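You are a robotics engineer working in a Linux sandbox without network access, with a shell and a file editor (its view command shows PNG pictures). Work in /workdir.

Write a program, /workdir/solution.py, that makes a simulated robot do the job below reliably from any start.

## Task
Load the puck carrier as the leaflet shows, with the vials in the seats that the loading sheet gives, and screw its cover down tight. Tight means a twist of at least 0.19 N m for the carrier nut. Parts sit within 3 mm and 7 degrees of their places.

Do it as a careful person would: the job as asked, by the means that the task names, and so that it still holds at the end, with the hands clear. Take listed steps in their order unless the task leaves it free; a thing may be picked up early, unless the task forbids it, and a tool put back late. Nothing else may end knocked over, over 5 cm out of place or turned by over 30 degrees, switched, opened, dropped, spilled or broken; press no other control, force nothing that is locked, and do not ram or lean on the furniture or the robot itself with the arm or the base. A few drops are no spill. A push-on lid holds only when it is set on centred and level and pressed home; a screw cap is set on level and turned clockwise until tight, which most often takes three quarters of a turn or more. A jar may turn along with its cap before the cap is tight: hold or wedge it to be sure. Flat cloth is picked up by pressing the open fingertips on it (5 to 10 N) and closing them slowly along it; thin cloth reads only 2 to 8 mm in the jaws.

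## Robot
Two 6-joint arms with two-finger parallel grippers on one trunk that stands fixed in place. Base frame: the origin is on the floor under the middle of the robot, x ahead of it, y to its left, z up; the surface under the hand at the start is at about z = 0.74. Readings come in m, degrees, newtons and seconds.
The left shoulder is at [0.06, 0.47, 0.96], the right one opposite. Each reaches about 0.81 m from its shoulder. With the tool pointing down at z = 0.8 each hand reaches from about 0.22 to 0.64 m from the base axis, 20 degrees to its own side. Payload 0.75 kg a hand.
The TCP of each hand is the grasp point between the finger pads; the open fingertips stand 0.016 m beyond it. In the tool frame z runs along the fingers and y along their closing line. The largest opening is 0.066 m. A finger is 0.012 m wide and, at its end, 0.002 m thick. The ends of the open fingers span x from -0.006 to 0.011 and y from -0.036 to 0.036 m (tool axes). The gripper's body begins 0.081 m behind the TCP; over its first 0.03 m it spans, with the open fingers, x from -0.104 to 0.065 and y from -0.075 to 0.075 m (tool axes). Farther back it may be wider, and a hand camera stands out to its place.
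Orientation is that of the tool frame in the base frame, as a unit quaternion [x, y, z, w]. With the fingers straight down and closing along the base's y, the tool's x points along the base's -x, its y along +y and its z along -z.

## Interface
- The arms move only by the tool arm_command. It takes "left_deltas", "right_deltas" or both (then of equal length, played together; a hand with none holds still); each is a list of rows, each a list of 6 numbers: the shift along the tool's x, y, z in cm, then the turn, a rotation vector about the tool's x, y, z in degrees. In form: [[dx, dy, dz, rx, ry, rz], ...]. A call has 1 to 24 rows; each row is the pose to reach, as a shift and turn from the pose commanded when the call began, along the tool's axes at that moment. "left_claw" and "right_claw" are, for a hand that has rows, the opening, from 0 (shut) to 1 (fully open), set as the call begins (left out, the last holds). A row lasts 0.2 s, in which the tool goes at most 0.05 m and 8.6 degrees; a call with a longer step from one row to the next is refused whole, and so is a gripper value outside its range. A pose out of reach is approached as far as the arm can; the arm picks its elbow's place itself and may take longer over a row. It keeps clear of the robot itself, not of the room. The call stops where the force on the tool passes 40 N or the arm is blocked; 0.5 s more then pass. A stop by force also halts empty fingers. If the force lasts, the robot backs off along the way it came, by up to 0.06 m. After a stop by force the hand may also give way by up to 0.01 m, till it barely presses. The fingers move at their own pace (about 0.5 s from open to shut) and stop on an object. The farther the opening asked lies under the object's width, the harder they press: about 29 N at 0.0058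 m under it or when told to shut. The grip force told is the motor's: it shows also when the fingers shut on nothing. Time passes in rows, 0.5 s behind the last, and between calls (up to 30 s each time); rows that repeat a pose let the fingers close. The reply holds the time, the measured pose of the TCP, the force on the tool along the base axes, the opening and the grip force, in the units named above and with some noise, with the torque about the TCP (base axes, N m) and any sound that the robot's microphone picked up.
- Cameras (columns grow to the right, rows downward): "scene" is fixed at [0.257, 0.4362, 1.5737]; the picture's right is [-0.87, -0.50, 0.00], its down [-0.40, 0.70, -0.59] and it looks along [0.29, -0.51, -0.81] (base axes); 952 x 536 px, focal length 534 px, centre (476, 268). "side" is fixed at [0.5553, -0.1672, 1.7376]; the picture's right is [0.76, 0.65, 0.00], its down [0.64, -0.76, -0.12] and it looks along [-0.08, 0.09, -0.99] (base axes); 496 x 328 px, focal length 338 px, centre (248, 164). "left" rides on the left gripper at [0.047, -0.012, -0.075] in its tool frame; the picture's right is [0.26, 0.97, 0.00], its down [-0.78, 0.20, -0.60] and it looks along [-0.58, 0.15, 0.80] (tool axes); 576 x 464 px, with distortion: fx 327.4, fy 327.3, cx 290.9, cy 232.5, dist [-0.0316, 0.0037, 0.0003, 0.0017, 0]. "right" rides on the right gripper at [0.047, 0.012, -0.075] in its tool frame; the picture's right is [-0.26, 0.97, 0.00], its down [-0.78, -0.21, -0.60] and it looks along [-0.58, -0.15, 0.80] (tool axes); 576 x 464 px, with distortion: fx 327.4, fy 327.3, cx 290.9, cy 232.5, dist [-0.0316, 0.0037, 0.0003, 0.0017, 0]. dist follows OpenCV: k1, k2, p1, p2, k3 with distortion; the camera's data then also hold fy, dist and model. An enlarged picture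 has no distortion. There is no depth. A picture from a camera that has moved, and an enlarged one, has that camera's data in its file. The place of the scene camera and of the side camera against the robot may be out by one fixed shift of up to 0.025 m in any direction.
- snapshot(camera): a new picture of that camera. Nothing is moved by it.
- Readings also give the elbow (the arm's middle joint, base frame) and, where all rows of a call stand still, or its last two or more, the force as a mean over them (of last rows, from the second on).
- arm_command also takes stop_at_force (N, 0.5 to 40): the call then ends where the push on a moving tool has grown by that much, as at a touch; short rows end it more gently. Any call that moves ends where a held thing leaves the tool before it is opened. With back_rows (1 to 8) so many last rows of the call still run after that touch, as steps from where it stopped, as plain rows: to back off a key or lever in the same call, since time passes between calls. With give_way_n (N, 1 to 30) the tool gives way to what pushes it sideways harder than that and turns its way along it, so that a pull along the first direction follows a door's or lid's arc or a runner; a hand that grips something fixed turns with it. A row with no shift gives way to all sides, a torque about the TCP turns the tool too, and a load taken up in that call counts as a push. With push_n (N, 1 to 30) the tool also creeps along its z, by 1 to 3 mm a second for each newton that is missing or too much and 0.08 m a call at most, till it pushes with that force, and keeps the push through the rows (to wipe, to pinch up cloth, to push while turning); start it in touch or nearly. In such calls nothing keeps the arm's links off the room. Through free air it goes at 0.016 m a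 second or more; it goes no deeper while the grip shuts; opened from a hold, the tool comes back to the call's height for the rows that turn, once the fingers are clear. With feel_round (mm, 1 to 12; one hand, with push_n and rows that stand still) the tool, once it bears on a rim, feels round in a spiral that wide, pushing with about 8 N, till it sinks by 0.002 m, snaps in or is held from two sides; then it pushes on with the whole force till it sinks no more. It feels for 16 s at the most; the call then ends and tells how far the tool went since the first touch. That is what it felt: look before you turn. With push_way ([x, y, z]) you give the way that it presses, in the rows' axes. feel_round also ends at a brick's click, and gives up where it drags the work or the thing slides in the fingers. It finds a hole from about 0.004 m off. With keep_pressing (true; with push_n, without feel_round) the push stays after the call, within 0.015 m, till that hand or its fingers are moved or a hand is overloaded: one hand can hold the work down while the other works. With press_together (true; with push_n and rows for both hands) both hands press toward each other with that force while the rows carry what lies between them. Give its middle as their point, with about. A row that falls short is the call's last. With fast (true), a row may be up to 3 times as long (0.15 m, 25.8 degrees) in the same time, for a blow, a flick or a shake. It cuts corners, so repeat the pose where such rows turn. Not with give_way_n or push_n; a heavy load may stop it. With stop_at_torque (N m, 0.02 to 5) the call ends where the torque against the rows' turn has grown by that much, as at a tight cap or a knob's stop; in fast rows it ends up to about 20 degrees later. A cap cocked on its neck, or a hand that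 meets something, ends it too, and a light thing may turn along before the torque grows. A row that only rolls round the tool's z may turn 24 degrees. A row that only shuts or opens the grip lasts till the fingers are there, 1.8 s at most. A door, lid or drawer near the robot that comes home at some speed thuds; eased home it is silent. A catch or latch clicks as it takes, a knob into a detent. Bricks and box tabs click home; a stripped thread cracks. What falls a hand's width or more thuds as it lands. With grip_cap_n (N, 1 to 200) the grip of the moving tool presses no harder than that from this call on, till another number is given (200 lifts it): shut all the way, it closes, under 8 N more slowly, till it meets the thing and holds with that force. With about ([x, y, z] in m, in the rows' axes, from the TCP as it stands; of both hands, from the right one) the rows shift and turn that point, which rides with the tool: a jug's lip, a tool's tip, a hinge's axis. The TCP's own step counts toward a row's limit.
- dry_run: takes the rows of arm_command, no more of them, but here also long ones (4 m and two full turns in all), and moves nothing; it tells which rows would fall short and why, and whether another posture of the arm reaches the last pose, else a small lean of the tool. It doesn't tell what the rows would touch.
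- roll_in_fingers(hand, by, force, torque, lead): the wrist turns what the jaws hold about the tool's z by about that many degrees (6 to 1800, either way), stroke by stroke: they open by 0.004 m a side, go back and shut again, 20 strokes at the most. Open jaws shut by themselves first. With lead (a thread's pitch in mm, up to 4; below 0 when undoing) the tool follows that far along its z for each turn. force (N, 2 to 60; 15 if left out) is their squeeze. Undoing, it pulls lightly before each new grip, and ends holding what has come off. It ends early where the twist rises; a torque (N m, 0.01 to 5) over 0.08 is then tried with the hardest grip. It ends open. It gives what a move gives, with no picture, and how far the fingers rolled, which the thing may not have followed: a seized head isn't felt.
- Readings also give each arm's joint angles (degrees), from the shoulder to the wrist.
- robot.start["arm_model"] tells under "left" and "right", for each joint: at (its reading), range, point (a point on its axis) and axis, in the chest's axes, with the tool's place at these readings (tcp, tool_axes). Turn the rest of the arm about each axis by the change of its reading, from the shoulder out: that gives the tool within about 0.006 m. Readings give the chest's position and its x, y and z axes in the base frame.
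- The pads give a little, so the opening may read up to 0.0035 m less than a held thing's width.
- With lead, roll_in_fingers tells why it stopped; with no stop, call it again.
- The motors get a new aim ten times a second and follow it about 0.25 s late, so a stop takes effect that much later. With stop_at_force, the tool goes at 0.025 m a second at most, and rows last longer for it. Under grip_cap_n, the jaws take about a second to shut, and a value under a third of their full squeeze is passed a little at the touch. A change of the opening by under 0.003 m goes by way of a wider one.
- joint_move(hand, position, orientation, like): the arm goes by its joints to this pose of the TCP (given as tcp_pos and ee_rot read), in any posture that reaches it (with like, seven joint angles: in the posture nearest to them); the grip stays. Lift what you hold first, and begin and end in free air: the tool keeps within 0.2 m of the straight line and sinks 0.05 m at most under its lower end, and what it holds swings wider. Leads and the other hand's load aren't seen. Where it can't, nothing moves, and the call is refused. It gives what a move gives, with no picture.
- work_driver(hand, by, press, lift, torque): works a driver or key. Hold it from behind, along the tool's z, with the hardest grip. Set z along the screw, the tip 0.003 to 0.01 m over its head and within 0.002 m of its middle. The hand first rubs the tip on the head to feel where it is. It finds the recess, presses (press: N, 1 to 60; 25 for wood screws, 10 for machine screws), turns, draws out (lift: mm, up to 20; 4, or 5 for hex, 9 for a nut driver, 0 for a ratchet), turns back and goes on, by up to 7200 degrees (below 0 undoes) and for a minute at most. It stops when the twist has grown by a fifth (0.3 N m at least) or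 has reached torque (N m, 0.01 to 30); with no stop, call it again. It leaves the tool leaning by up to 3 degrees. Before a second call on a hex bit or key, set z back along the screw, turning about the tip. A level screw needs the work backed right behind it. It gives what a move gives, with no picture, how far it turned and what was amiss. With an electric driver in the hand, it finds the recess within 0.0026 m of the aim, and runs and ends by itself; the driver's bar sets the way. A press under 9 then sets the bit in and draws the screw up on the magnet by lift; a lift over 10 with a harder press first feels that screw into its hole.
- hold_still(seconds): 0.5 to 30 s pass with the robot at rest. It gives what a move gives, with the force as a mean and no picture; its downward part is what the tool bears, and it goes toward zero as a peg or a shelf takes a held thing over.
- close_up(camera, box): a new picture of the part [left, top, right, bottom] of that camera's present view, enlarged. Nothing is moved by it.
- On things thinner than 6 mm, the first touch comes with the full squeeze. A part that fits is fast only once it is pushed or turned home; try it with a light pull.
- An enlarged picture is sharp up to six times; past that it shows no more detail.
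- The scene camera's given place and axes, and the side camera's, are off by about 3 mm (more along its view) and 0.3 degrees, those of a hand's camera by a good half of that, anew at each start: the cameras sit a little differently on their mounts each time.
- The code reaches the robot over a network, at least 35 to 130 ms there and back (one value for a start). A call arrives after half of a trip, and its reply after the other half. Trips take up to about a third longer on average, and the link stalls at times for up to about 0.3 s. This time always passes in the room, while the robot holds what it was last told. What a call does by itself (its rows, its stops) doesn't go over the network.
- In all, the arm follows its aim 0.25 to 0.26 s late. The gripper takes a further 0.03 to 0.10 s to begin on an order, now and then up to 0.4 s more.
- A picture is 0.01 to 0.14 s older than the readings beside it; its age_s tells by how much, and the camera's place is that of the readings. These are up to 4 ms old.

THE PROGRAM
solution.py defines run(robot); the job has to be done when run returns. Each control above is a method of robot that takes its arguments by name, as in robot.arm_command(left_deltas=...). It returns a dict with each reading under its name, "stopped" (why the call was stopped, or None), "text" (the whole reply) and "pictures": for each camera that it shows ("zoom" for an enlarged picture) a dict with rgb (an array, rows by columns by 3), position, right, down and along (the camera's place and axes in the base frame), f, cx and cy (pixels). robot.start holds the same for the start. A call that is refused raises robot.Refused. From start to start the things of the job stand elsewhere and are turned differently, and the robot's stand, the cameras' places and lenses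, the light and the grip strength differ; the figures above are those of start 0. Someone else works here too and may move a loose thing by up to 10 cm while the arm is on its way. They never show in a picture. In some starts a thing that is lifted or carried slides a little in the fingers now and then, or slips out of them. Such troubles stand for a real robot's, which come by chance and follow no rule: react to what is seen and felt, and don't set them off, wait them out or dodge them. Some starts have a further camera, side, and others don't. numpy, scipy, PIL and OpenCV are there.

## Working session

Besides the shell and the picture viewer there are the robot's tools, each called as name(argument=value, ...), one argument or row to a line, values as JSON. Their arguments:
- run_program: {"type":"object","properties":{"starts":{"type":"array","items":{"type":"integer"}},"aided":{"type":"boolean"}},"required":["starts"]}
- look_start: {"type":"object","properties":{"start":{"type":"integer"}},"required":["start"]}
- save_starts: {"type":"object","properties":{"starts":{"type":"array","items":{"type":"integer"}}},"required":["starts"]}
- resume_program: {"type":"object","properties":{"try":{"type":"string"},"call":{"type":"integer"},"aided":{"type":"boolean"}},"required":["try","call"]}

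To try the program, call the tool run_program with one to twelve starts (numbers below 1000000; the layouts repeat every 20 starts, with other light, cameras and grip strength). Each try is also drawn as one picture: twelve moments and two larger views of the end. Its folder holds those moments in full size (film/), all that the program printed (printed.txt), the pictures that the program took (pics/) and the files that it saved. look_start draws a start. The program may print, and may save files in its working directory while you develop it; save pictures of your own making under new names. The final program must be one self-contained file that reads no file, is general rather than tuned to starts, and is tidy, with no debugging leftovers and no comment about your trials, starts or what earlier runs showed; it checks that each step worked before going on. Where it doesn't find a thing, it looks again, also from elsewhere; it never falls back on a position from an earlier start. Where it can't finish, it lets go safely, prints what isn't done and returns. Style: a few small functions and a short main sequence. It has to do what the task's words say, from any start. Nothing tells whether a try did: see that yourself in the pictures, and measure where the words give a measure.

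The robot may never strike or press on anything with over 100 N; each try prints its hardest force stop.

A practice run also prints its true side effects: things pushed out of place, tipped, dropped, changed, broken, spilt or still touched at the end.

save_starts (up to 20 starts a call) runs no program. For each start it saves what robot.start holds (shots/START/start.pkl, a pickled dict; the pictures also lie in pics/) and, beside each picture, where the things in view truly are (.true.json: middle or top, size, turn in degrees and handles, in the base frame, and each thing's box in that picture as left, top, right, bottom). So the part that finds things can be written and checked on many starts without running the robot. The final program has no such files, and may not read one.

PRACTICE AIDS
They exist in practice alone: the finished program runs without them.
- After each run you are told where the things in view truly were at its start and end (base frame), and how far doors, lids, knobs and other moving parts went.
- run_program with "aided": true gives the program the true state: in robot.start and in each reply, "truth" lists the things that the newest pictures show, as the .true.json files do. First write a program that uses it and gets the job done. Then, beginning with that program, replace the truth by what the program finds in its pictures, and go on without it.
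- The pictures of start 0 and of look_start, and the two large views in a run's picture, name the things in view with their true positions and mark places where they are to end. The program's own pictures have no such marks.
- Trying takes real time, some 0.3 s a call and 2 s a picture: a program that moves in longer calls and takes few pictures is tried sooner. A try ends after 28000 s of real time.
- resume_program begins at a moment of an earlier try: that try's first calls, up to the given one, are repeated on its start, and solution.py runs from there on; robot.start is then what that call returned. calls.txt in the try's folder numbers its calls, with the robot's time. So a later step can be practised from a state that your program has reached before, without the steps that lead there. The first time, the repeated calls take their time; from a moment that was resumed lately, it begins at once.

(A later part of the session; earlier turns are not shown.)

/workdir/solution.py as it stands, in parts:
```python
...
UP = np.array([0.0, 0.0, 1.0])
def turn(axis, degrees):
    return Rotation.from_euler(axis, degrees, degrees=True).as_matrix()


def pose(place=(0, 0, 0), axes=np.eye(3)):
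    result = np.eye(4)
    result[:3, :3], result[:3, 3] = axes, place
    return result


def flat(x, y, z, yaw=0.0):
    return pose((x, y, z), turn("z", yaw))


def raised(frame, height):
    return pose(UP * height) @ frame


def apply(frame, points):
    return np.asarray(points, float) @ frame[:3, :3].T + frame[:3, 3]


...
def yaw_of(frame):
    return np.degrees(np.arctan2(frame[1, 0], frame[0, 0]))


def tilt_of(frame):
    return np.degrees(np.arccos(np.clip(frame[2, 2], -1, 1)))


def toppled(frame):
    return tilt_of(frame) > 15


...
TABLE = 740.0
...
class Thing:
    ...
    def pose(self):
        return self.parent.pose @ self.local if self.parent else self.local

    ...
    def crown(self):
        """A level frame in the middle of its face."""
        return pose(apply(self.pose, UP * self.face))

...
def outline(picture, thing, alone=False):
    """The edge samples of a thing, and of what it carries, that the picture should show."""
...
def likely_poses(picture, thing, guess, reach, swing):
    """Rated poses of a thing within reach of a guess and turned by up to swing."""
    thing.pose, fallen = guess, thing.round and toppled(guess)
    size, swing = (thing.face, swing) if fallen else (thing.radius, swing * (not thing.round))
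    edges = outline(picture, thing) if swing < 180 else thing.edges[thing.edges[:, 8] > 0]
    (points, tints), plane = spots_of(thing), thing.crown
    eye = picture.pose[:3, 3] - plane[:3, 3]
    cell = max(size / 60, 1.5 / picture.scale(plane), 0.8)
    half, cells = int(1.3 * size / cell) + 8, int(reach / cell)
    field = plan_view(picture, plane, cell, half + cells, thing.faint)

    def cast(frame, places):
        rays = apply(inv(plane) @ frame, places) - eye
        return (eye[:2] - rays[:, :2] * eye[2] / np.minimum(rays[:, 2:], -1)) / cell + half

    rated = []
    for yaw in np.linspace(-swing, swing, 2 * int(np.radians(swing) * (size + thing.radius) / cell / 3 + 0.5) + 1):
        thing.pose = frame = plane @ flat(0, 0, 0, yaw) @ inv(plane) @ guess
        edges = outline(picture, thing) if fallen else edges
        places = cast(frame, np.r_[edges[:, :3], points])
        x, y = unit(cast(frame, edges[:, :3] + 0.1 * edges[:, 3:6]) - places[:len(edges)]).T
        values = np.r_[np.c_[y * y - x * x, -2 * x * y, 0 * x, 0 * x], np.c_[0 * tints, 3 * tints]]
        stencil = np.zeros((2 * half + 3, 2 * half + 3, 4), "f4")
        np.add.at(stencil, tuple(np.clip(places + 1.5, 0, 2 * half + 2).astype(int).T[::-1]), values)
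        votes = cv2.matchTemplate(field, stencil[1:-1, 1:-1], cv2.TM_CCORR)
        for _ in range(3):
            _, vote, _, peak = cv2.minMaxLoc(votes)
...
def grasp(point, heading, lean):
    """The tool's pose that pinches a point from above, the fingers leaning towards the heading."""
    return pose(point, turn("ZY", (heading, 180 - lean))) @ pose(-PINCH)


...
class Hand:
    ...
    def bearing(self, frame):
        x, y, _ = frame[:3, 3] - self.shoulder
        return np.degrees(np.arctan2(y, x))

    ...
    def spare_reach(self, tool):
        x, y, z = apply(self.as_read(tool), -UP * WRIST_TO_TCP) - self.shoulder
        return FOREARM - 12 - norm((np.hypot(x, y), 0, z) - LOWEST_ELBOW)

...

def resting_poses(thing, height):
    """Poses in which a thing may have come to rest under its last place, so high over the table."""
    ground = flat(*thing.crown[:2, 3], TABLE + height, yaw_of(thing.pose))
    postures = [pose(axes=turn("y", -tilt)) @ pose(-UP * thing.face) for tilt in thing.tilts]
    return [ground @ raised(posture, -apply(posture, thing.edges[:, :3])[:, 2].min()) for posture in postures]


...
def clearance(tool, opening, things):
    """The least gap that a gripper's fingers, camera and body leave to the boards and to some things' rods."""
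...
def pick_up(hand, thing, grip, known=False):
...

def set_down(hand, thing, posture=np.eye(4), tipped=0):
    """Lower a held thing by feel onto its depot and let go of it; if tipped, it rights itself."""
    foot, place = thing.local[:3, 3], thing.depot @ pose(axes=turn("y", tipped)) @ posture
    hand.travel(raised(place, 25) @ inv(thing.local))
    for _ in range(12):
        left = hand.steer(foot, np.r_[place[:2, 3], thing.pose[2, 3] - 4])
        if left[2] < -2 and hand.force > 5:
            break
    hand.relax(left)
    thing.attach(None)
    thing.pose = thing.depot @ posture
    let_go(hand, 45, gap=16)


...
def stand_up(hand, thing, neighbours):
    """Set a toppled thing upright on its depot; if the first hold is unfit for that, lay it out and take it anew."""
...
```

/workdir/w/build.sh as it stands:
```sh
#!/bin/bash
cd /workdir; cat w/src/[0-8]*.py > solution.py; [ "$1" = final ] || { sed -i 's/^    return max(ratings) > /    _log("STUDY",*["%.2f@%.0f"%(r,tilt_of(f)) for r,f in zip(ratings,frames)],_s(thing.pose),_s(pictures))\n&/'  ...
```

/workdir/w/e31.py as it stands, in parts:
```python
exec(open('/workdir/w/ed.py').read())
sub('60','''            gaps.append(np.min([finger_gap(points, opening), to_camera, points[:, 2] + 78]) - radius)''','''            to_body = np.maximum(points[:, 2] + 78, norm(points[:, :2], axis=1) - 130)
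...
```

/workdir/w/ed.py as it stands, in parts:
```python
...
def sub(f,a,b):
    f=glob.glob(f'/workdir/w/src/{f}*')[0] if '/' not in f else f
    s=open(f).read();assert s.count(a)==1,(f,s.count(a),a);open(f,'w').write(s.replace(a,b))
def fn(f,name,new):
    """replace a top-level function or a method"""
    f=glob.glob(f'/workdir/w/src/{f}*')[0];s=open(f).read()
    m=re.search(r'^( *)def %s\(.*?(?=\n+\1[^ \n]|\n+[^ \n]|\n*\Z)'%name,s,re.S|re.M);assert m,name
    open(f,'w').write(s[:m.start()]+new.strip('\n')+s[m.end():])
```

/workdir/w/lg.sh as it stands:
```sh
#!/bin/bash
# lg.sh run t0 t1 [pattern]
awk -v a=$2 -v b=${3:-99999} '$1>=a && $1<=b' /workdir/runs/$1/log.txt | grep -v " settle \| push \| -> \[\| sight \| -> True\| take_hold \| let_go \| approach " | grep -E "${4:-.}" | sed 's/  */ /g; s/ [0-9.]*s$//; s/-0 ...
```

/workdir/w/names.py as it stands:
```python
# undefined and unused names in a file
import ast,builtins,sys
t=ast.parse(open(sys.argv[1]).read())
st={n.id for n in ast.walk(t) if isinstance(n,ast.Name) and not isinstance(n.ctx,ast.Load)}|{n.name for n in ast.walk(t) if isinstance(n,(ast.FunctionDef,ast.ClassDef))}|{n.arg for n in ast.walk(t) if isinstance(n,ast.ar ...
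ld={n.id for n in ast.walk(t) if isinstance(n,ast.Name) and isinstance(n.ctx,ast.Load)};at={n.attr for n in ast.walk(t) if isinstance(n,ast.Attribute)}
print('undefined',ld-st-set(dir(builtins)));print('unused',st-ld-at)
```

```bash
cd /workdir; cat w/src/70_job* w/src/80_run*; cat w/x_nut.py; cat w/dev.py
```

```text
# ---------------------------------------------------------------- the steps

WORK_SPOT = np.array([325.0, 5.0])  # where both hands reach the whole carrier from above
LEAD_IN = 4.8  # how far the nut slides onto the stud before its thread begins
STROKE_END = 142
FIRM_TWIST, LEAST_TWIST = 0.28, 0.23  # N m as read, which includes the wrist's own friction


def pull_carrier(hand, carrier, spot):
    """Slide the carrier some way towards a spot, held low on its post with a pad facing the pull."""
    def merit(tool):
        facing = abs(tool[:2, 1] @ unit(spot - carrier.pose[:2, 3]))
        askew = 0 if carrier.children else np.degrees(np.arccos(min(facing, 1)))
        return (min(clearance(tool, 26, carrier.family()), 5) + min(hand.spare_reach(tool) - 2, 0)
                - askew / 8 + tilt_of(tool) / 10 - apply(tool, PINCH)[2] / 2.5)

    def grip():
        headings = hand.bearing(carrier.pose) + np.arange(-45, 46, 5) * (2 if carrier.children else 1)
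        heights = [DECK + 28] if carrier.children else [DECK + 12, DECK + 28]
        return max((flat(*carrier.pose[:3, 3], heading) @ grasp((2, 0, z), 0, lean)
                    for z in heights for heading in headings for lean in range(10, 63, 4)), key=merit)

    take_hold(hand, carrier, grip, 70)
    way, held = spot - carrier.pose[:2, 3], inv(hand.pose) @ carrier.pose
    hand.push(PINCH, apply(hand.pose, PINCH) + np.r_[unit(way) * (min(norm(way), 120) + 30), 0], pace=7)
    carrier.pose = flat(*(hand.pose @ held)[:2, 3], TABLE, yaw_of(hand.pose @ held))
    let_go(hand, 70, gap=16)
    if not look(hand, carrier, 25, 60):
        find(hand, carrier)


def draw_near(hand, carrier, lane, within):
    """Slide the carrier, hand over hand, along the lane between the boards to the work spot."""
    for _ in range(8):
        if norm(WORK_SPOT - carrier.pose[:2, 3]) < within:
            return
        if carrier.pose[0, 3] > 500:
            hand = min(hand, hand.other, key=lambda each: norm(each.shoulder - carrier.pose[:3, 3]))
        hand.other.park()
        pull_carrier(hand, carrier, np.array([WORK_SPOT[0] + 50, lane]) if carrier.pose[0, 3] > 450 else WORK_SPOT)
        hand = hand.other
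    raise Trouble("the carrier does not come within reach")


def load_puck(hand, puck, carrier, well):
    def strain(held):
        return max(abs(hand.swing(place @ held) + 20) for place in (puck.pose, carrier.pose @ well))

    holds = [grasp(puck.waist, heading, 8) for heading in (0, 180)]
    pick_up(hand, puck, lambda: puck.pose @ min(holds, key=strain))
    mouths = [(x, 0, z - WELL_FLOOR) for x, z in ((-2.5, PIN_TOP), (-0.5, POST_TOP), (0.3, DECK))]
    put_in(hand, puck, carrier, well, mouths, blind=True)
    leave(hand, puck, carrier, well)


def load_vial(hand, vial, puck, seat):
    def grip():
        vial.pose = flat(*vial.pose[:3, 3], hand.bearing(vial.pose))
        return leaning(hand, vial.pose @ pose(vial.waist), 20)

    def merit(local):
        tool = puck.pose @ local @ inv(vial.local)
        return (min(clearance(tool, 18, puck.root().family()), 6) + min(hand.spare_reach(raised(tool, 90)), 0)
                - abs(hand.swing(tool)) / 40)

    pick_up(hand, vial, grip, known=True)
    ahead = hand.bearing(puck.pose @ seat) - yaw_of(puck.pose)
    local = max((seat @ flat(0, 0, 0, ahead + aside) for aside in range(-80, 61, 10)), key=merit)
    stand_by(hand.other, vial, puck, seat)
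    approach(hand, puck.root(), lambda: raised(puck.pose @ local, STUD_TOP - 4) @ inv(vial.local), known=True)
    put_in(hand, vial, puck, local, [UP * (PUCK_TOP - SEAT_FLOOR)])
    leave(hand, vial, puck, local)


def stand_up(hand, thing, neighbours):
    """Set a toppled thing upright on its depot; if the first hold is unfit for that, lay it out and take it anew."""
    def can_right(tool):
        return clearance(thing.depot @ inv(thing.pose) @ tool, 0, []) > 8

    def merit(tool):
        swing = abs(hand.swing(tool))
        return (min(clearance(tool, thing.width + 16, neighbours), 4) + min(hand.spare_reach(tool) - 5, 0)
                + min(120 - swing, 0) - swing / 40 + tilt_of(tool) / 10 + 6 * can_right(tool))

    def grip(shares, headings, leans):
        if tilt_of(thing.pose) > 135:
            thing.pose = pose(thing.pose[:3, 3], turn("yz", (-179, hand.bearing(thing.pose) + 100)))
        capward = yaw_of(thing.pose @ pose(axes=turn("y", -90)))
        return max((grasp(apply(thing.pose, thing.waist * share) + UP * (1 + abs(lean) / 15), capward + heading, lean)
                    for share, heading, lean in itertools.product(shares, headings, leans)), key=merit)

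    tilt, tipped = tilt_of(thing.pose), 0 if thing.slim else 10
    along = (0.6, 1, 0.2) if thing.slim and tilt > 60 else (1,)
    headings, leans = ([0], [-38]) if tilt > 135 else ((0, 180), range(-24, 33, 8))
    pick_up(hand, thing, lambda: grip(along, headings, leans), known=True)
    if not can_right(hand.pose):
        set_down(hand, thing, pose((-thing.face, 0, thing.radius), turn("yz", (-90, 180))), tipped)
        pick_up(hand, thing, lambda: grip([0.95], [0], [-38]), known=True)
    thing.local = thing.local @ flat(0, 0, 0, 180 * (thing.local[1, 1] < 0))
    set_down(hand, thing, tipped=tipped)


def fit_cover(hand, cover, carrier, local):
    def handy_end(frame):
        return flat(0, 0, 0, 180 * (abs(wrap(yaw_of(frame) - hand.bearing(frame) + 30)) > 90))

    def grip():
        cover.pose = cover.pose @ handy_end(cover.pose)
        return leaning(hand, cover.pose @ pose(cover.waist), 20)

    pick_up(hand, cover, grip)
    carrier.faint, carrier.fading = cover.faint, 0.7  # from now on it shows through the cover
    local = local @ handy_end(carrier.pose)
    put_in(hand, cover, carrier, local, [UP * (z - POST_TOP) for z in (STUD_TOP, PIN_TOP - 2)])
    leave(hand, cover, carrier, local)


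def nut_grip(hand, nut):
    nut.pose = flat(*nut.pose[:3, 3], hand.bearing(nut.pose))
    return nut.pose @ grasp(nut.waist, 0, 0)


def set_nut(hand, nut, carrier, local):
    """Set the nut level on its stud and start its thread."""
    pick_up(hand, nut, lambda: nut_grip(hand, nut))
    local = local @ flat(0, 0, 0, hand.other.bearing(carrier.pose) - 170 - yaw_of(carrier.pose))
    put_in(hand, nut, carrier, local, [UP * LEAD_IN])
    hand.roll(STROKE_END - hand.joints[5], 12, sink=2, stop_at_torque=0.12)
    nut.attach(None)
    hand.grip(44)
    hand.roll(-hand.joints[5], 23)
    leave(hand, nut, carrier, local)


def tighten(hand):
    """Turn on in small steps until the twist is firm; give the greatest twist that lasted."""
    greatest = before = 0
    for _ in range(7):
        twist = hand.roll(4, 5)[f"{hand.side}_moment"][2]
        greatest, before = max(greatest, (before + twist) / 2), twist
        if greatest > FIRM_TWIST:
            break
    return greatest


def screw_down(hand, nut, carrier):
    """Run the nut down its stud stroke by stroke and tighten it on the cover."""
    seat, twists = flat(0, 0, POST_TOP + COVER_TOP), [0]
    stand_by(hand.other, nut, carrier, seat)
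    reach_for(hand, nut, lambda: nut_grip(hand, nut), 28, known=True)
    for _ in range(18):
        hand.grip(44)
        hand.roll(7 * len(twists) - STROKE_END - hand.joints[5], 23)
        height = offset(hand, nut, carrier, seat)[2]
        hand.settle(PINCH, apply(nut.pose, nut.waist), 1)
        hand.grip(0)
        if not hand.roll(STROKE_END - hand.joints[5], 12, sink=2, stop_at_torque=0.12)["stopped"]:
            continue
        if height > 2.8:
            hand.roll(-STROKE_END - hand.joints[5], 12)
            continue
        twists.append(tighten(hand))
        if max(twists) > (FIRM_TWIST if len(twists) < 6 else LEAST_TWIST):
            let_go(hand, 45)
            if sits(hand, nut, carrier, seat):
                return
            break
    raise Trouble("the nut does not get tight on the cover")


# ---------------------------------------------------------------- the job

def persist(hand, step, regain=None):
    """Carry out a step; after a trouble draw the hands back, regain the overview and begin it anew."""
    for attempt in range(8):
        try:
            if attempt:
                draw_back(hand, unload=attempt > 1)
                draw_back(hand.other)
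            if attempt and regain:
                regain()
            return step()
        except (Trouble, hand.robot.Refused) as trouble:
            print(f"Trouble: {trouble}.")
    raise Trouble("a step fails again and again")


def back_in_slot(hand, vial, board, slot):
    vial.attach(board, slot)
    picture = approach(hand, board, lambda: viewpoint(hand, vial.crown, 60, 5), known=True)
    return fit([picture], vial, (0.5, 0.5, 0.5, 2, 2, 0.1)) > GOOD


def retrieve(hand, thing, neighbours):
    """Find a thing that may have fallen, and stand it up if it has toppled."""
    thing.twins = [other for other in neighbours if other.name == thing.name]
    for _ in range(4):
        thing.lost = True
        find(hand, thing)
        if thing.round and not study(hand, thing):
            continue
        if not toppled(thing.pose):
            return
        stand_up(hand, thing, neighbours)
    raise Trouble(f"the {thing.name} is not to be seen upright")


def install(step, hand, thing, home, local):
    """Get a thing into its place on its home, though it may slip or things may be moved."""
    def regain():
        carrier, last_seen = home.root(), thing.pose
        if hand.children:
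            return find(hand.other, carrier)
        arrived = norm((last_seen - home.pose @ local)[:2, 3]) < 30
        find(hand, carrier)
        draw_near(hand, carrier, WORK_SPOT[1], 45)
        if arrived:
            stand_by(hand.other, thing, home, local)
            find(hand, carrier)
        if (arrived and sits(hand, thing, home, local)) or (board and back_in_slot(hand, thing, board, slot)):
            return
        thing.attach(None)
        thing.pose = last_seen
        retrieve(hand, thing, neighbours)

    board, slot = thing.parent, thing.local
    neighbours = [other for other in thing.root().family() + home.root().family() if other is not thing]
    persist(hand, lambda: thing.parent is home or step(hand, thing, home, local), regain)


def take_stock(robot):
    """The parts, placed roughly by the fixed cameras; the faint ones are sought beside the pucks."""
    def place(thing, near, height, reach):
        thing.pose = flat(*np.mean([other.pose[:2, 3] for other in near] or [STRAIGHT_AHEAD], axis=0), TABLE + height)
        survey(robot, thing, reach)
        return thing

    carrier, board = place(make_carrier(), [], 0, 400), place(make_board(), [], 0, 400)
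    pucks = {colour: place(make_puck(colour), [], BOARD_TOP, 400) for colour in WELLS}
    cover = place(make_cover(), pucks.values(), BOARD_TOP + 7, 200)
    nut = place(make_nut(), [cover, *pucks.values()], BOARD_TOP, 110)
    return carrier, board, pucks, cover, nut


def load_carrier(robot, left, right):
    """Do the job, yielding the name of each stage as it is done."""
    for hand in (left, right):
        hand.park()
        calibrate(hand)
    carrier, board, pucks, cover, nut = take_stock(robot)
    entries = persist(right, lambda: read_board(right, board))
    persist(right, lambda: draw_near(right, carrier, (board.pose[1, 3] + nut.pose[1, 3]) / 2, 22))
    for colour, puck in pucks.items():
        install(load_puck, left, puck, carrier, WELLS[colour])
    yield "pucks"
    for puck, seat, colour in entries:
        vial = next(vial for vial in board.children if vial.name == f"{colour} vial")
        install(load_vial, right, vial, pucks[puck], flat(*seat, SEAT_FLOOR))
    yield "vials"
    persist(left, lambda: find(left, carrier))
    install(fit_cover, left, cover, carrier, flat(0, 0, POST_TOP))
    yield "cover"
    nut.depot = flat(*pucks["orange"].depot[:3, 3], -90)
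    install(set_nut, left, nut, carrier, flat(0, 0, STUD_TOP - LEAD_IN))
    persist(left, lambda: screw_down(left, nut, carrier))
    yield "nut"


def run(robot):
    left, right = Hand(robot, "left"), Hand(robot, "right")
    left.other, right.other = right, left
    to_do = ["pucks", "vials", "cover", "nut"]
    try:
        for stage in load_carrier(robot, left, right):
            to_do.remove(stage)
        print("The carrier is loaded and its nut is tight.")
    except (Trouble, robot.Refused) as trouble:
        print(f"Giving up, since {trouble}. Not done: {', '.join(to_do)}.")
    for hand in (left, right):
        with suppress(Trouble, robot.Refused):
            draw_back(hand, unload=True)
            hand.park()
def load_carrier(robot,left,right):
    for hand in (left, right):
        hand.park();calibrate(hand)
    carrier, board, pucks, cover, nut = take_stock(robot)
    for p,at in zip(pucks.values(),((300,-40),(250,40))):
        def step():
            pick_up(left,p,lambda:p.pose@min([grasp(p.waist,h,8) for h in(0,180)],key=lambda g:abs(left.swing(p.pose@g)+20)))
            left.travel(raised(flat(*at,TABLE,yaw_of(p.depot)),60)@inv(p.local))
            d=p.depot;p.depot=flat(*at,TABLE,yaw_of(d));set_down(left,p);p.depot=d
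        persist(left,step,lambda:left.children or retrieve(left,p,[]))
    nut.depot = flat(*pucks["orange"].depot[:3, 3], -90)
    for i,lean in enumerate((60,20,40)):
        first=[1]
        def step():
            pick_up(left,nut,lambda:nut_grip(left,nut))
            if not first: _log('!! RECOVERED');return set_down(left,nut)
            first.pop();at=(pucks['orange'].depot+pucks['teal'].depot)[:3,3]/2+[25,0,40]
            left.travel(grasp(at+[0,0,20],-100,lean));_log('!! DROP');left.grip(40);raise Trouble('test')
        persist(left,step,lambda:left.children or retrieve(left,nut,[]))
    yield 'pucks'


# ================================================================ DEV
import os as _os, time as _time, pickle as _pickle, traceback as _tb
cv2.setNumThreads(1)
np.set_printoptions(precision=1,suppress=True,linewidth=250)
_D=dict(depth=0,clock=0,n=0,f=None,inloc=0,calls=[],k=0,robot=None)
def _log(*a): print('%6.1f'%_D['clock'],' '*_D['depth'],*a,file=_D['f'],flush=True)
def _v(a): return '['+' '.join('%.1f'%x for x in np.ravel(a))+']'
def _s(a):
    if isinstance(a,Thing): return a.name
    if isinstance(a,Hand): return a.side
    if isinstance(a,Picture): return 'P%d'%a.id
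    if isinstance(a,np.ndarray): return _v([*a[:3,3],yaw_of(a),tilt_of(a)]) if a.shape==(4,4) else _v(a)
    if isinstance(a,float): return '%.2f'%a
    if isinstance(a,(list,tuple)): return '('+','.join(map(_s,a))+')'
    return '' if callable(a) else str(a)[:30]
_STEPS='install load_puck load_vial fit_cover set_nut screw_down recover regain'.split()
def _trace(f,name):
    def g(*a,**k):
        _log(name,*map(_s,a),*(['@call',len(_D['calls']),_save(name,[x for x in a if not callable(x)],{})] if name in _STEPS else []));_D['depth']+=1
        try:
            r=f(*a,**k)
            if r is not None and not isinstance(r,Picture): _log('->',_s(r))
            return r
        except Exception as e:
            if not getattr(e,'logged',0): _log('!!',repr(e));e.logged=1
            raise
        finally: _D['depth']-=1
    return g
_pi=Picture.__init__
def _pinit(s,d,*a):
    _pi(s,d,*a);s.data=d;s.id=-1
    if not any(d is x for x in _D['robot'].start['pictures'].values()):
        _D['n']+=1;s.id=_D['n'];cv2.imwrite('raw/%03d.png'%s.id,d['rgb'][:,:,::-1])
Picture.__init__=_pinit
def _flatten(o,memo):
    if isinstance(o,(Thing,Hand,Picture)):
        if id(o) not in memo:
            d=memo[id(o)]={'@':type(o).__name__}
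            d.update({k:_flatten(v,memo) for k,v in vars(o).items() if k not in('robot','tone','data','ov')})
        return memo[id(o)]
    if isinstance(o,(list,tuple)): return type(o)(_flatten(x,memo) for x in o)
    return o
def _save(name,a,k):
    _D['k']+=1;_pickle.dump((name,_flatten(a,{}),k),open('raw/c%04d.pkl'%_D['k'],'wb'));return 'c%d'%_D['k']
def _draw(p,t,r,alone=False):
    if not hasattr(p,'ov'): p.ov={}
    p.ov[t.name]=(p.pixels(t.pose,outline(p,t,alone)[:,:3]),r)
    im=np.ascontiguousarray(p.data['rgb'][:,:,::-1]).copy()
    for i,(n,(Q,r)) in enumerate(p.ov.items()):
        c=[(0,255,0),(255,0,255),(0,0,255),(255,255,0)][i%4]
        for q in Q: cv2.circle(im,tuple(int(v) for v in q*16),10,c,-1,cv2.LINE_AA,4)
        cv2.putText(im,'%s %.2f'%(n,r),(4,im.shape[0]-8-18*i),0,.55,c,1,cv2.LINE_AA)
    cv2.imwrite('ov/%03d.jpg'%p.id,im)
_fit,_locate=fit,locate
def fit(ps,t,*a,**k):
    if _D['inloc']: return _fit(ps,t,*a,**k)
    c=_save('fit',(ps,t,*a),k);g=t.pose;r=_fit(ps,t,*a,**k)
    _log('fit',c,_s(ps),t.name,'r=%.2f'%r,'d',_v(step_of(inv(g)@t.pose)))
    for p in ps: _draw(p,t,r,k.get('alone',False))
    return r
def locate(p,t,*a,**k):
    c=_save('locate',(p,t,*a),k);g=t.pose;_D['inloc']=1;t0=_time.process_time()
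    r,F=_locate(p,t,*a,**k);_D['inloc']=0
    _log('locate',c,_s(p),t.name,a[:2],'r=%.2f'%r,_s(F),'d',_v(step_of(inv(g)@F)),'%.1fs'%(_time.process_time()-t0))
    t.pose=F;_draw(p,t,r);t.pose=g
    return r,F
for _n in 'study retrieve back_in_slot get_through offset sits draw_back set_down install stand_by ease_in set_nut tighten pull_carrier regain survey calibrate find approach read_board take_hold let_go pick_up sight line_up lower put_in leave draw_near load_puck load_vial fit_cover fit_nut screw_down seated recover stand_up find_vial feel_in give_up press_home check_load set_aside'.split():
    if _n in globals(): globals()[_n]=_trace(globals()[_n],_n)
for _n in('settle','move','push'): setattr(Hand,_n,_trace(getattr(Hand,_n),_n))
_st=Hand.steer
def _steer(s,p,t,*a,**k):
    w=t-apply(s.pose,p);r=_st(s,p,t,*a,**k);_log('steer',_v(w),'left',_v(r),'F',_v(_D['calls'][-1][2][s.side+'_wrist_force']),'w %.1f'%s.opening,'pl',*(s.play[:3]*100).round().astype(int));return r
Hand.steer=_steer
class _R:
    def __init__(s,r): s.r=r;s.start=r.start;s.Refused=r.Refused
    def __getattr__(s,n):
        def f(**k):
            r=getattr(s.r,n)(**k);_D['clock']=r.get('clock',_D['clock'])
            _D['calls'].append((n,k,{a:b for a,b in r.items() if a!='pictures'}))
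            extra=[l for l in r['text'].split('\n') if not l.startswith(('clock','left_','right_','chest','stops so far','left joints','right joints'))] if n not in('snapshot','close_up') else []
            if extra or r.get('stopped'): _log('TEXT',n,r.get('stopped'),extra)
            for h in('left','right'):
                if h+'_claw' in k: _log('claw call#%d'%len(_D['calls']),'%.1f -> %.1f'%(k[h+'_claw']*66,r[h+'_gripper_width']*1e3),r[h+'_gripper_force'])
            return r
        return f
_run=run
def run(robot):
    for d in('raw','ov'): _os.makedirs(d,exist_ok=True)
    _D['f']=open('log.txt','w');_D['robot']=robot
    try: _run(_R(robot))
    except Trouble as e: print("TROUBLE",e)
    except Exception: _log(_tb.format_exc()[-900:]);print(_tb.format_exc()[-200:])
    finally: _pickle.dump(_D['calls'],open('calls.pkl','wb'));_log('cpu',_time.process_time())
def _restore(robot,run,k):
    name,a,kw=_pickle.load(open(f'/workdir/runs/{run}/raw/c%04d.pkl'%k,'rb'));memo={}
    st=dict(robot.start);st['pictures']={}
    for c in('left','right','scene','side'):
        try: r=robot.snapshot(camera=c);st['pictures'][c]=r['pictures'][c];st.update({x:y for x,y in r.items() if x!='pictures'})
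        except robot.Refused: pass
    robot.start=st
    def un(o):
        if isinstance(o,dict) and '@' in o:
            if id(o) in memo or o['@']=='Picture': return memo.get(id(o))
            if o['@']=='Thing':
                w=o['name'].split();t=memo[id(o)]=globals()['make_'+w[-1]](*w[:1]*(w[-1] in('puck','vial')))
                for k in('parent','local','children','depot'): t.__dict__[k]=un(o[k])
                return t
            t=memo[id(o)]=Hand(robot,o['side'])
            for k in('skew','mount','trail','children','other'): t.__dict__[k]=un(o[k])
            return t
        if isinstance(o,(list,tuple)): return type(o)(un(x) for x in o)
        return o
    return un(a)
```

```bash
cd /workdir; cat w/lg2.sh w/jt.py; W=170 w/lg2.sh 029_start3 255 310 | head -90; python3 w/jt.py 029_start3 left 281 305
```

```text
#!/bin/bash
# like lg.sh, but hides the inner locates of study and lost searches
W=${W:-130} /workdir/w/lg.sh "$@" | grep -vE 'locate.*\((30|100|120), (0|180)\)' | sed 's/ d \[.*//; s/Trouble(.//; s/locate //'
# jt.py run hand t0 t1
exec(open('/workdir/w/lib.py').read())
run,h,t0,t1=sys.argv[1:5]
for n,k,r in pickle.load(open(f'/workdir/runs/{run}/calls.pkl','rb')):
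    if h+'_deltas' in k and float(t0)<=r['clock']<=float(t1):
        w=apply(tool(r,h),(0,0,-200))-SHOULDERS[h]
        print(r['clock'],np.array(r[h+'_tcp_pos'])*1000,np.delete(r[h+'_joint angles'],2),'d %.0f circ %.0f'%(norm(w),np.hypot(norm(w[:2])-302,w[2]-47)),'SHORT'*('short by' in r['text']))
 255.3 c119 P26 nut (20, 6) r=0.43 [517.5 210.7 767 76.9 88.8]
 256.7 claw call#106 41 -> 41.3 0
 256.7 move left [516.5 200.2 818.2 84.7 180]
 258.5 steer [0.1 2.1 -8.9] left [0 0 3.5] F [-0.2 -1.5 1.1] w 41.3 pl 26 72 45
 259.2 steer [0 0 3.5] left [-0.1 -0.5 0.6] F [-3.6 3.2 0.3] w 41.3 pl 26 72 45
 260.8 steer [-0.1 -0.5 -25.4] left [-0.7 0.1 0.1] F [0.1 -0.1 0.6] w 41.3 pl 26 72 45
 261.8 steer [-0.7 0.1 -6.9] left [-0.6 0 -0.9] F [0.6 -0.6 2.4] w 41.3 pl 26 72 45
 262.8 claw call#112 0 -> 23.5 32.9
 265.6 steer [0 0 40] left [0.8 0.3 3.8] F [0.2 0.1 -1.1] w 23.5 pl 26 72 45
 265.6 set_down left nut [-16 0 12.3 180 90] 10
 265.6 move left [516.9 199.8 885 85 178.3] [483.4 168.2 885 90.1 168.9] [483.4 168.2 800.7 90.1 168.9]
 269.1 steer [-0.3 1.5 -4] left [-2.2 -3.8 0.7] F [1.1 -0.8 -0.5] w 23.5 pl 20 72 45
 269.9 steer [-2.2 -3.8 -4] left [-0.6 -0.5 -0.8] F [-3.7 2.9 -0.4] w 23.5 pl 22 72 45
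 270.6 steer [-0.6 -0.5 -4] left [-1.5 0.9 -1.8] F [1.1 -1 1] w 23.5 pl 22 72 47
 271.4 steer [-1.5 0.9 -4] left [0.7 -0.3 0.7] F [1.5 -1.3 0.5] w 23.5 pl 22 72 47
 272.2 steer [0.7 -0.3 -4] left [0.7 -0.2 1] F [-3.1 3.5 0.2] w 23.5 pl 22 72 47
 272.9 steer [0.7 -0.2 -4] left [-0.7 0.8 -1.7] F [-5.9 3.5 3] w 23.5 pl 22 72 47
 273.7 steer [-0.7 0.8 -4] left [-1.4 1.2 -3.7] F [0.6 -1.6 8.8] w 23.5 pl 22 72 47
 276.3 claw call#123 39.5 -> 39.3 0
 278.5 steer [0 0 45] left [-2 1.7 1.7] F [0.2 0.5 -1.4] w 39.3 pl 22 72 47
 279.4 claw call#125 66 -> 66 0.1
 279.4 pick_up left nut 
 279.4 move left [482.8 167.1 818.8 90 142]
 281.1 c120 P27 nut (20, 6) r=0.40 [487.1 179 771 -89.2 93.2]
 281.1 move left [487.5 163.1 826 91.6 142]
 282.2 TEXT arm_command None ['left hand out of reach, approached as far as the arm can: row 1 (row 1: joint 2 at its end (1 is at the shoulder); short by 0.01 m and 1 de
 282.2 c121 P28 nut (20, 6) r=0.38 [487 179.3 772 -89.1 93.9]
 282.2 move left [487.5 163.4 826.9 91.6 142]
 283.3 TEXT arm_command None ['left hand out of reach, approached as far as the arm can: row 1 (row 1: joint 2 at its end (1 is at the shoulder); short by 0.01 m and 1 de
 283.3 c122 P29 nut (20, 6) r=0.39 [487.1 179.4 771.8 -89 94.2]
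 283.3 find left nut
 283.3 move left [473.9 182.2 885 91.4 142.1] [451.7 189.1 885 144.4 175] [451.7 189.1 883.4 144.4 175]
 287.4 c123 P30 nut (40, 12) r=0.33 [478 186.7 779.6 -82.2 92.8]
 287.4 move left [445.9 191.9 885 143.9 175] [466.8 182.7 885 93.2 142] [478.9 170.8 834.7 93.2 142]
 291.5 c124 P31 nut (20, 6) r=0.39 [487.3 179.6 772.9 -88.4 93.1]
 291.5 move left [487.6 163.7 827.9 91.1 142]
 292.7 TEXT arm_command None ['left hand out of reach, approached as far as the arm can: row 1 (row 1: joint 2 at its end (1 is at the shoulder); short by 0.015 m and 3 d
 292.7 c125 P32 nut (20, 6) r=0.41 [487.2 179.8 771.9 -88.6 94.5]
 292.7 move left [487.5 163.9 826.7 90.8 142]
 293.8 TEXT arm_command None ['left hand out of reach, approached as far as the arm can: row 1 (row 1: joint 2 at its end (1 is at the shoulder); short by 0.011 m and 2 d
 293.8 c126 P33 nut (20, 6) r=0.41 [487.3 179.4 772.6 -82.5 94.4]
 293.8 find left nut
 293.8 move left [470.5 184.4 885 93.2 142.1] [452.2 189 885 144.4 175] [452.2 189 884.1 144.4 175]
 297.9 c127 P34 nut (40, 12) r=0.34 [475 187.1 783.3 -74 93.6]
 297.9 move left [446.1 190 885 143.6 175.3] [469.6 176.7 885 90 142] [475 171.3 838.3 90 142]
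 302.1 c128 P35 nut (20, 6) r=0.42 [487.3 179.9 772.8 -74.1 93.6]
 302.1 move left [473 180.5 885 90.7 142.2] [469 182.6 885 91.3 142] [487.7 164.1 827.8 91.3 142]
 304.4 TEXT arm_command None ['left hand out of reach, approached as far as the arm can: row 7 (row 7: joint 2 at its end (1 is at the shoulder); short by 0.018 m and 0 d
 304.4 c129 P36 nut (20, 6) r=0.42 [487.4 179.7 772.3 -76.5 94.4]
 304.4 move left [487.9 163.8 827.2 91.8 142]
 305.7 TEXT arm_command None ['left hand out of reach, approached as far as the arm can: row 1 (row 1: joint 2 at its end (1 is at the shoulder); short by 0.018 m and 1 d
 305.7 c130 P37 nut (20, 6) r=0.41 [487.1 179.8 771.5 -78.1 95.1]
 305.7 !! the hand does not get to the nut')
 305.7 draw_back left
 306.8 claw call#148 66 -> 66 0
 308.4 TEXT arm_command None ['left hand out of reach, approached as far as the arm can: row 5 (row 5: joint 2 at its end (1 is at the shoulder); short by 0.007 m and 0 d
 308.4 steer [0 0 42.6] left [0.5 -0.2 19.6] F [-1.6 2.8 0.7] w 66 pl 22 72 47
 309.2 claw call#150 66 -> 66 0.1
 309.2 draw_back right
 309.9 claw call#151 66 -> 66 0
281.1 [485.4 172.1 820.4] [ 44.9  70.3  25.5 -28.9 111.6 -48.1] d 601 circ 301 
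282.2 [485.1 171.6 820.7] [ 45.1  70.3  25.6 -29.  111.6 -48.1] d 601 circ 301 SHORT
283.3 [484.9 171.3 821.8] [ 45.1  70.4  24.9 -29.1 112.  -48.3] d 602 circ 301 SHORT
287.4 [445.9 191.9 882.7] [36.3 26.4 87.3 -1.4 62.2  0.9] d 477 circ 176 
291.5 [480.3 175.5 835.7] [ 44.6  69.3  24.6 -28.  114.9 -46.5] d 602 circ 299 
292.7 [482.6 174.4 833.8] [ 44.6  70.6  22.4 -28.5 115.4 -47.6] d 603 circ 301 SHORT
293.8 [482.6 172.5 832.9] [ 44.8  70.8  22.1 -28.6 115.2 -48. ] d 603 circ 301 SHORT
297.9 [446.1 190.  880.8] [36.6 27.  86.7 -1.7 62.6  0.9] d 479 circ 178 
302.1 [477.6 176.  839. ] [ 45.1  64.5  33.5 -28.  110.  -47.3] d 595 circ 292 
304.4 [485.2 168.3 848. ] [ 45.1  70.1  20.3 -29.5 116.  -49.7] d 604 circ 300 SHORT
```

```bash
cd /workdir; grep -n '!!\|STUDY\|claw.* 0 ->' runs/029_start45/log.txt | cut -c1-220; ls runs/029_start45 runs/029_start45/film
```

```text
83:  83.7   !! Trouble('the left arm was stopped: stopped in row 10 (left hand): the held thing left the tool; the commanded pose is now the measured one')
152: 148.6  !! DROP
250: 226.8  !! RECOVERED
286: 262.7  !! DROP
389: 362.0      !! Trouble('the left arm was stopped: stopped in row 11 (left hand): the held thing left the tool; the commanded pose is now the measured one')
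498: 461.8      !! Trouble('the left arm was stopped: stopped in row 20 (left hand): the held thing left the tool; the commanded pose is now the measured one')
585: 551.4       !! Trouble('the left arm does not get where it is sent')
658: 630.6       !! Trouble('the left arm does not get where it is sent')
746: 729.5       !! Trouble('the left arm does not get where it is sent')
820: 814.0       !! Trouble('the left arm does not get where it is sent')
909: 915.2       !! Trouble('the left arm does not get where it is sent')
runs/029_start45:
calls.pkl
calls.txt
film
film.png
log.txt
ov
pics
printed.txt
raw
solution.py

runs/029_start45/film:
00_0s.png
01_24s.png
02_49s.png
03_81s.png
04_107s.png
05_138s.png
06_215s.png
07_267s.png
08_405s.png
09_588s.png
10_764s.png
11_925s.png
```

```bash
cd /workdir; W=150 w/lg2.sh 029_start45 340 364 | tail -22; echo; W=150 w/lg2.sh 029_start45 440 463 | tail -20; echo;  W=150 w/lg2.sh 029_start45 70 85 | tail -12
```

```text
 347.9 c152 P34 nut (20, 6) r=0.43 [515.4 194.8 765.9 95.5 87.1]
 349.3 claw call#173 41 -> 40.8 0.1
 349.3 move left [516.5 184.4 817.4 96.1 180]
 351.1 steer [-0.5 -0.1 -9.8] left [0.2 -0.4 0.6] F [0.1 -0.4 1.5] w 40.8 pl 21 74 47
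 352.6 steer [0.2 -0.4 -25.4] left [0.1 1.1 -1.4] F [0.2 0.3 0.2] w 40.8 pl 21 74 47
 353.7 steer [0.1 1.1 -8.4] left [1.3 0.3 2.3] F [-0.1 -1.2 0.7] w 40.8 pl 21 74 47
 354.6 steer [1.3 0.3 2.3] left [-0.1 0 -1.5] F [-2.7 2.7 0.3] w 40.8 pl 21 74 47
 355.4 steer [-0.1 0 -1.5] left [-0.8 0.5 -0.8] F [-3.6 2.5 0.9] w 40.8 pl 21 74 47
 356.3 claw call#180 0 -> 23.8 21.8
 359.1 steer [0 0 40] left [1.2 -0.8 4.4] F [0 0 -2.1] w 23.8 pl 21 74 47
 359.1 set_down left nut [-16 0 12.3 180 90] 10
 359.1 move left [516.9 184.2 885 95.6 178.3] [478.5 150.1 885 89.4 166.9] [478.5 150.1 802.3 89.4 166.9]
 362 TEXT arm_command stopped in row 11 (left hand): the held thing left the tool; the commanded pose is now the measured one ['heard: thud', 'stopped
 362 !! the left arm was stopped: stopped in row 11 (left hand): the held thing left the tool; the commanded pose is now the measured one')
 362 draw_back left
 362.9 claw call#183 7.1 -> 8 0.1

 447.2 c223 P39 nut (20, 6) r=0.48 [514.4 206.5 765.7 -64.6 86.7]
 448.6 claw call#199 41 -> 41.3 0
 448.6 move left [511.7 213.5 817.3 110.6 180]
 450.4 steer [1.6 -0.2 -6.9] left [0.2 -1.9 0.3] F [-1.7 0.8 0.9] w 41.3 pl 21 74 47
 451.9 steer [0.2 -1.9 -25.7] left [1.3 -2.5 3.4] F [-1.1 1.3 1.3] w 41.3 pl 21 74 47
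 452.7 steer [1.3 -2.5 -3.6] left [-1.1 -0.9 -0.9] F [-3.3 2.4 0.9] w 41.3 pl 21 74 47
 453.5 steer [-1.1 -0.9 -0.9] left [-0.9 0 -0.9] F [2.7 -1.4 0.6] w 41.3 pl 21 74 47
 454.5 claw call#205 0 -> 23.7 21.5
 457.3 steer [0 0 40] left [0.6 0.8 1.7] F [0 0.1 -2.4] w 23.7 pl 21 74 47
 457.3 set_down left nut [-16 0 12.3 180 90] 10
 457.3 move left [511.6 212.8 885 110.9 178] [494.1 183.5 895.1 146.6 170] [477.1 153.9 885 -89.9 167.4] [477.1 153.9 802 -89.9 167.4]
 461.8 TEXT arm_command stopped in row 20 (left hand): the held thing left the tool; the commanded pose is now the measured one ['heard: thud', 'stopp
 461.8 !! the left arm was stopped: stopped in row 20 (left hand): the held thing left the tool; the commanded pose is now the measured one')
 461.8 draw_back left
 462.7 claw call#208 7 -> 6 0.1

 73.8 move left [487.8 271.5 806.9 90.8 172]
 74.7 c20 P14 teal puck (20, 6) r=0.74 [487.6 272.5 752.1 -89.1 0.1]
 75.7 claw call#47 66 -> 65.8 0.1
 75.7 move left [487.7 272.3 801.2 90.9 172]
 77.5 steer [-1.7 0.2 -9.2] left [0.4 -0.4 -0.7] F [1 -0.9 0.6] w 65.8 pl 24 72 47
 78.4 steer [0.4 -0.4 -9.7] left [-0.1 0.2 0.2] F [1.2 -0.2 0.8] w 65.8 pl 24 72 47
 79.4 steer [-0.1 0.2 -6.8] left [0 -0.3 1.1] F [0.7 -0.4 1.5] w 65.8 pl 23 72 47
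 80.9 claw call#52 0 -> 58.1 21.9
 83.7 TEXT arm_command stopped in row 10 (left hand): the held thing left the tool; the commanded pose is now the measured one ['stopped in row 10 (le
 83.7 !! the left arm was stopped: stopped in row 10 (left hand): the held thing left the tool; the commanded pose is now the measured one')
 83.7 draw_back left
 84.7 claw call#54 7 -> 5.8 0.1
```

```bash
cd /workdir; cat w/ed.py; cat > w/e39.py <<'EOF'
exec(open('/workdir/w/ed.py').read())
fn('50','resting_poses','''def posture(thing, tilt):
    """The pose of a thing that rests at a tilt, its face over the origin and turned towards x."""
    tilted = pose(axes=turn("y", tilt)) @ pose(-UP * thing.face)
    return raised(tilted, -apply(tilted, thing.edges[:, :3])[:, 2].min())


def resting_poses(thing, height):
    """Poses in which a thing may have come to rest under its last place, so high over the table."""
    ground = flat(*thing.crown[:2, 3], TABLE + height, yaw_of(thing.pose))
    return [ground @ posture(thing, tilt) for tilt in thing.tilts]
''')
sub('60','''def set_down(hand, thing, posture=np.eye(4), tipped=0):
    """Lower a held thing by feel onto its depot and let go of it; if tipped, it rights itself."""
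    foot, place = thing.local[:3, 3], thing.depot @ pose(axes=turn("y", tipped)) @ posture
''','''def set_down(hand, thing, tilt=0, tipped=0):
    """Lower a held thing by feel onto its depot and let go of it; if tipped further, it rights itself."""
    foot, place = thing.local[:3, 3], thing.depot @ posture(thing, tilt + tipped)
''')
sub('60','thing.pose = thing.depot @ posture\n','thing.pose = thing.depot @ posture(thing, tilt)\n')
sub('30','''    thing.pose, fallen = guess, thing.round and toppled(guess)
    size, swing = (thing.face, swing) if fallen else''','''    thing.pose, lying = guess, thing.round and 15 < tilt_of(guess) < 165
    size, swing = (thing.face, swing) if lying else''')
sub('30','outline(picture, thing) if fallen else edges','outline(picture, thing) if lying else edges')
fn('70','stand_up','''def stand_up(hand, thing, neighbours):
    """Set a toppled thing upright on its depot; if the first hold is unfit for that, turn it there hold by hold."""
    def can_right(tool):
        return clearance(thing.depot @ inv(thing.pose) @ tool, 0, []) > 8

    def merit(tool):
        swing = abs(hand.swing(tool))
        return (min(clearance(tool, thing.width + 16, neighbours), 4) + min(hand.spare_reach(tool) - 5, 0)
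                + min(120 - swing, 0) - swing / 40 + tilt_of(tool) / 10 + 6 * can_right(tool))

    def grip(shares, headings, leans):
        capward = yaw_of(thing.pose @ flat(0, 0, 0, 90)) - 90
        points = apply(thing.pose, np.outer(shares, thing.waist))
        points[:, 2] = np.maximum(points[:, 2] - 2, apply(thing.pose, thing.edges[:, :3])[:, 2].min() + 7)
        return max((grasp(point + UP * abs(lean) / 15, capward + heading, lean)
                    for point, heading, lean in itertools.product(points, headings, leans)), key=merit)

    inverted, tipped = tilt_of(thing.pose) > 135, 0 if thing.slim else 10
    if inverted:
        thing.pose = pose(thing.pose[:3, 3], turn("yz", (180, hand.bearing(thing.pose))))
    along = (0.6, 1, 0.2) if thing.slim and tilt_of(thing.pose) > 60 else (1,)
    pick_up(hand, thing, lambda: grip(along, (0, 180), range(-24, 33, 8)), known=True)
    if not can_right(hand.pose):
        for tilt in (180, 90) if inverted else (90,):
            set_down(hand, thing, tilt, tipped * (inverted and tilt == 90))
            pick_up(hand, thing, lambda: grip([0.95], [0], [-38]), known=True)
    thing.local = thing.local @ flat(0, 0, 0, 180 * (thing.local[1, 1] < 0))
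    set_down(hand, thing, tipped=tipped)
''')
sub('80','nut.depot = flat(*pucks["orange"].depot[:3, 3], -90)','nut.depot = flat(*pucks["orange"].depot[:3, 3], left.bearing(pucks["orange"].depot) - 90)')
EOF
python3 w/e39.py; sed -i 's/nut.depot = flat(\*pucks\["orange"\].depot\[:3, 3\], -90)/nut.depot = flat(*pucks["orange"].depot[:3, 3], left.bearing(pucks["orange"].depot) - 90)/' w/x_nut.py; w/build.sh; python3 w/names.py solution.py; grep -n STUDY solution.py; cat w/x_rec2.py; cat w/lib.py
```

```text
import glob,re
def sub(f,a,b):
    f=glob.glob(f'/workdir/w/src/{f}*')[0] if '/' not in f else f
    s=open(f).read();assert s.count(a)==1,(f,s.count(a),a);open(f,'w').write(s.replace(a,b))
def fn(f,name,new):
    """replace a top-level function or a method"""
    f=glob.glob(f'/workdir/w/src/{f}*')[0];s=open(f).read()
    m=re.search(r'^( *)def %s\(.*?(?=\n+\1[^ \n]|\n+[^ \n]|\n*\Z)'%name,s,re.S|re.M);assert m,name
    open(f,'w').write(s[:m.start()]+new.strip('\n')+s[m.end():])
undefined set()
unused {'__getattr__', 'kw', '_', '_restore'}
833:    _log("STUDY",*["%.2f@%.0f"%(r,tilt_of(f)) for r,f in zip(ratings,frames)],_s(thing.pose),_s(pictures))
def load_carrier(robot,left,right):
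    for hand in (left, right):
        hand.park();calibrate(hand)
    carrier, board, pucks, cover, nut = take_stock(robot)
    def cycle(hand,thing,grip,spoil,after):
        board_,slot=thing.parent,thing.local;nb=[o for o in thing.root().family()+[carrier] if o is not thing];first=[1]
        def regain():
            last=thing.pose
            if hand.children or board_ and back_in_slot(hand,thing,board_,slot): return
            thing.attach(None);thing.pose=last;retrieve(hand,thing,nb)
        def step():
            if first:
                first.pop();spoil();_log('!! DROP',thing.name);hand.grip(hand.opening+8);hand.steer(PINCH,apply(hand.pose,PINCH)+UP*30);raise Trouble('test '+thing.name)
            pick_up(hand,thing,grip,known=True);after()
        persist(hand,step,regain)
    nut.depot=flat(380,150,TABLE,-90)
    def spoil():
        pick_up(left,nut,lambda:nut_grip(left,nut));left.settle(nut.local[:3,3],nut.pose[:3,3]+[3.5,2,-25],.7)
    0 and cycle(left,nut,lambda:nut_grip(left,nut),spoil,lambda:set_down(left,nut))
    left.park();read_board(right,board)
    vs=list(board.children)
    for i,(k,aside,shift) in enumerate([(0,0,0),(7,0,0),(2,0,0)]):
        vial=vs[k]
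        def grip(aside=0):
            vial.pose = flat(*vial.pose[:3, 3], right.bearing(vial.pose)+aside)
            return leaning(right, vial.pose @ pose(vial.waist), 20)
        def spoil():
            if not shift:
                pick_up(right,vial,grip,known=True);return right.settle(vial.local[:3,3],vial.pose[:3,3]+[3,-3.5,0],.7)
            take_hold(right,vial,lambda:grip(aside),28,True);vial.attach(right);p=apply(right.pose,PINCH)
            right.settle(PINCH,p+UP*6,1);right.steer(PINCH,p+UP*2+shift*vial.pose[:3,0],3)
        def after():
            vial.depot=flat(330,-200-40*i,TABLE,60);set_down(right,vial)
        cycle(right,vial,grip,spoil,after)
    yield 'pucks'
import glob,pickle,sys,time,os
for _f in sorted(glob.glob('/workdir/w/src/[0-8]*.py')): exec(compile(open(_f).read(),_f,'exec'))
np.set_printoptions(precision=2,suppress=True,linewidth=200)
def tool(r,h): return pose(np.array(r[h+'_tcp_pos'])*1000,Rotation.from_quat(r[h+'_ee_rot']).as_matrix())
class FakeHand:
    def __init__(s,r,h,d): s.pose=tool(r,h);s.mount=inv(s.pose)@camera_pose(d);s.children=[];s.opening=r[h+'_gripper_width']*1000
def draw(rgb,pic,ths,s=1,all=False):
    im=cv2.resize(np.ascontiguousarray(rgb[:,:,::-1]),None,fx=s,fy=s,interpolation=cv2.INTER_CUBIC)
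    for t in ths:
        for q in pic.pixels(t.pose,(t.edges if all else outline(pic,t))[:,:3]): cv2.circle(im,tuple(int(v) for v in np.clip((q+.5)*s-.5,-99,9999)*16),12,(0,255,0),-1,cv2.LINE_AA,4)
    return im
def grid(ims,c,out='/workdir/w/a.png',w=None):
    w=w or ims[0].shape[1];h=int(w*ims[0].shape[0]/ims[0].shape[1])
    ims=[cv2.resize(i,(w,h),interpolation=cv2.INTER_AREA) for i in ims]
    while len(ims)%c: ims.append(ims[0]*0)
    cv2.imwrite(out,np.vstack([np.hstack(ims[i:i+c]) for i in range(0,len(ims),c)]))
def remake(name):
    w=name.split()
    if w[0]=='fallen': return make_lying(make_vial(w[1]))
    return {'carrier':make_carrier,'cover':make_cover,'nut':make_nut,'board':make_board}[w[-1]]() if w[-1] in('carrier','cover','nut','board') else make_puck(w[0]) if w[-1]=='puck' else make_vial(w[0]) if w[-1]=='vial' else None
def load_case(run,k):
    """-> name,args,kwargs with fresh models"""
    d=f'/workdir/runs/{run}/raw/';name,a,kw=pickle.load(open(d+'c%04d.pkl'%k,'rb'));memo={}
    def un(o):
        if isinstance(o,dict) and '@' in o:
            if id(o) in memo: return memo[id(o)]
            c=o['@']
            if c=='Thing':
                t=remake(o['name']);fresh=t is not None;t=t or Thing.__new__(Thing);memo[id(o)]=t
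                for k,v in o.items():
                    if k!='@' and (not fresh or k in('parent','local','children','twins')): t.__dict__[k]=un(v)
                return t
            if c=='Hand':
                t=memo[id(o)]=Hand.__new__(Hand)
                for k,v in o.items():
                    if k!='@': t.__dict__[k]=un(v)
                return t
            rgb=cv2.imread(d+'%03d.png'%o['id'])[:,:,::-1]
            P=o['pose']
            t=memo[id(o)]=Picture(dict(rgb=rgb,f=o['focal'][0],fy=o['focal'][1],cx=o['centre'][0]+.5,cy=o['centre'][1]+.5,dist=o['distortion'],position=P[:3,3]/1000,right=P[:3,0],down=P[:3,1],along=P[:3,2]))
            t.hands=un(o['hands']);t.rgb=rgb;t.id=o['id']
            return t
        if isinstance(o,(list,tuple)): return type(o)(un(x) for x in o)
        return o
    return name,un(a),kw
def cases(run,pat=''):
    import re
    return [(int(m[1]),l.strip()) for l in open(f'/workdir/runs/{run}/log.txt') for m in [re.search(r'(?:fit|locate) c(\d+) ',l)] if m and re.search(pat,l)]
def crop(p,frame,pt,mm,ths,n=420,gain=1):
    c=p.pixels(frame,np.array(pt,float));s=n/(mm*p.scale(frame@pose(pt)))
    M=np.array([[s,0,n/2-s*c[0]],[0,s,n/2-s*c[1]]]);im=cv2.warpAffine(np.ascontiguousarray(p.rgb[:,:,::-1]),M,(n,n),flags=cv2.INTER_CUBIC)
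    if gain!=1: im=np.clip((im-np.median(im))*gain+128,0,255).astype('u1')
    for t,col in zip(ths,[(0,255,0),(255,0,255),(0,255,255)]):
        for q in p.pixels(t.pose,outline(p,t,True)[:,:3]): cv2.circle(im,tuple(int(v*16) for v in np.clip(M@np.r_[q,1],-99,9999)),14,col,-1,cv2.LINE_AA,4)
    return im
```

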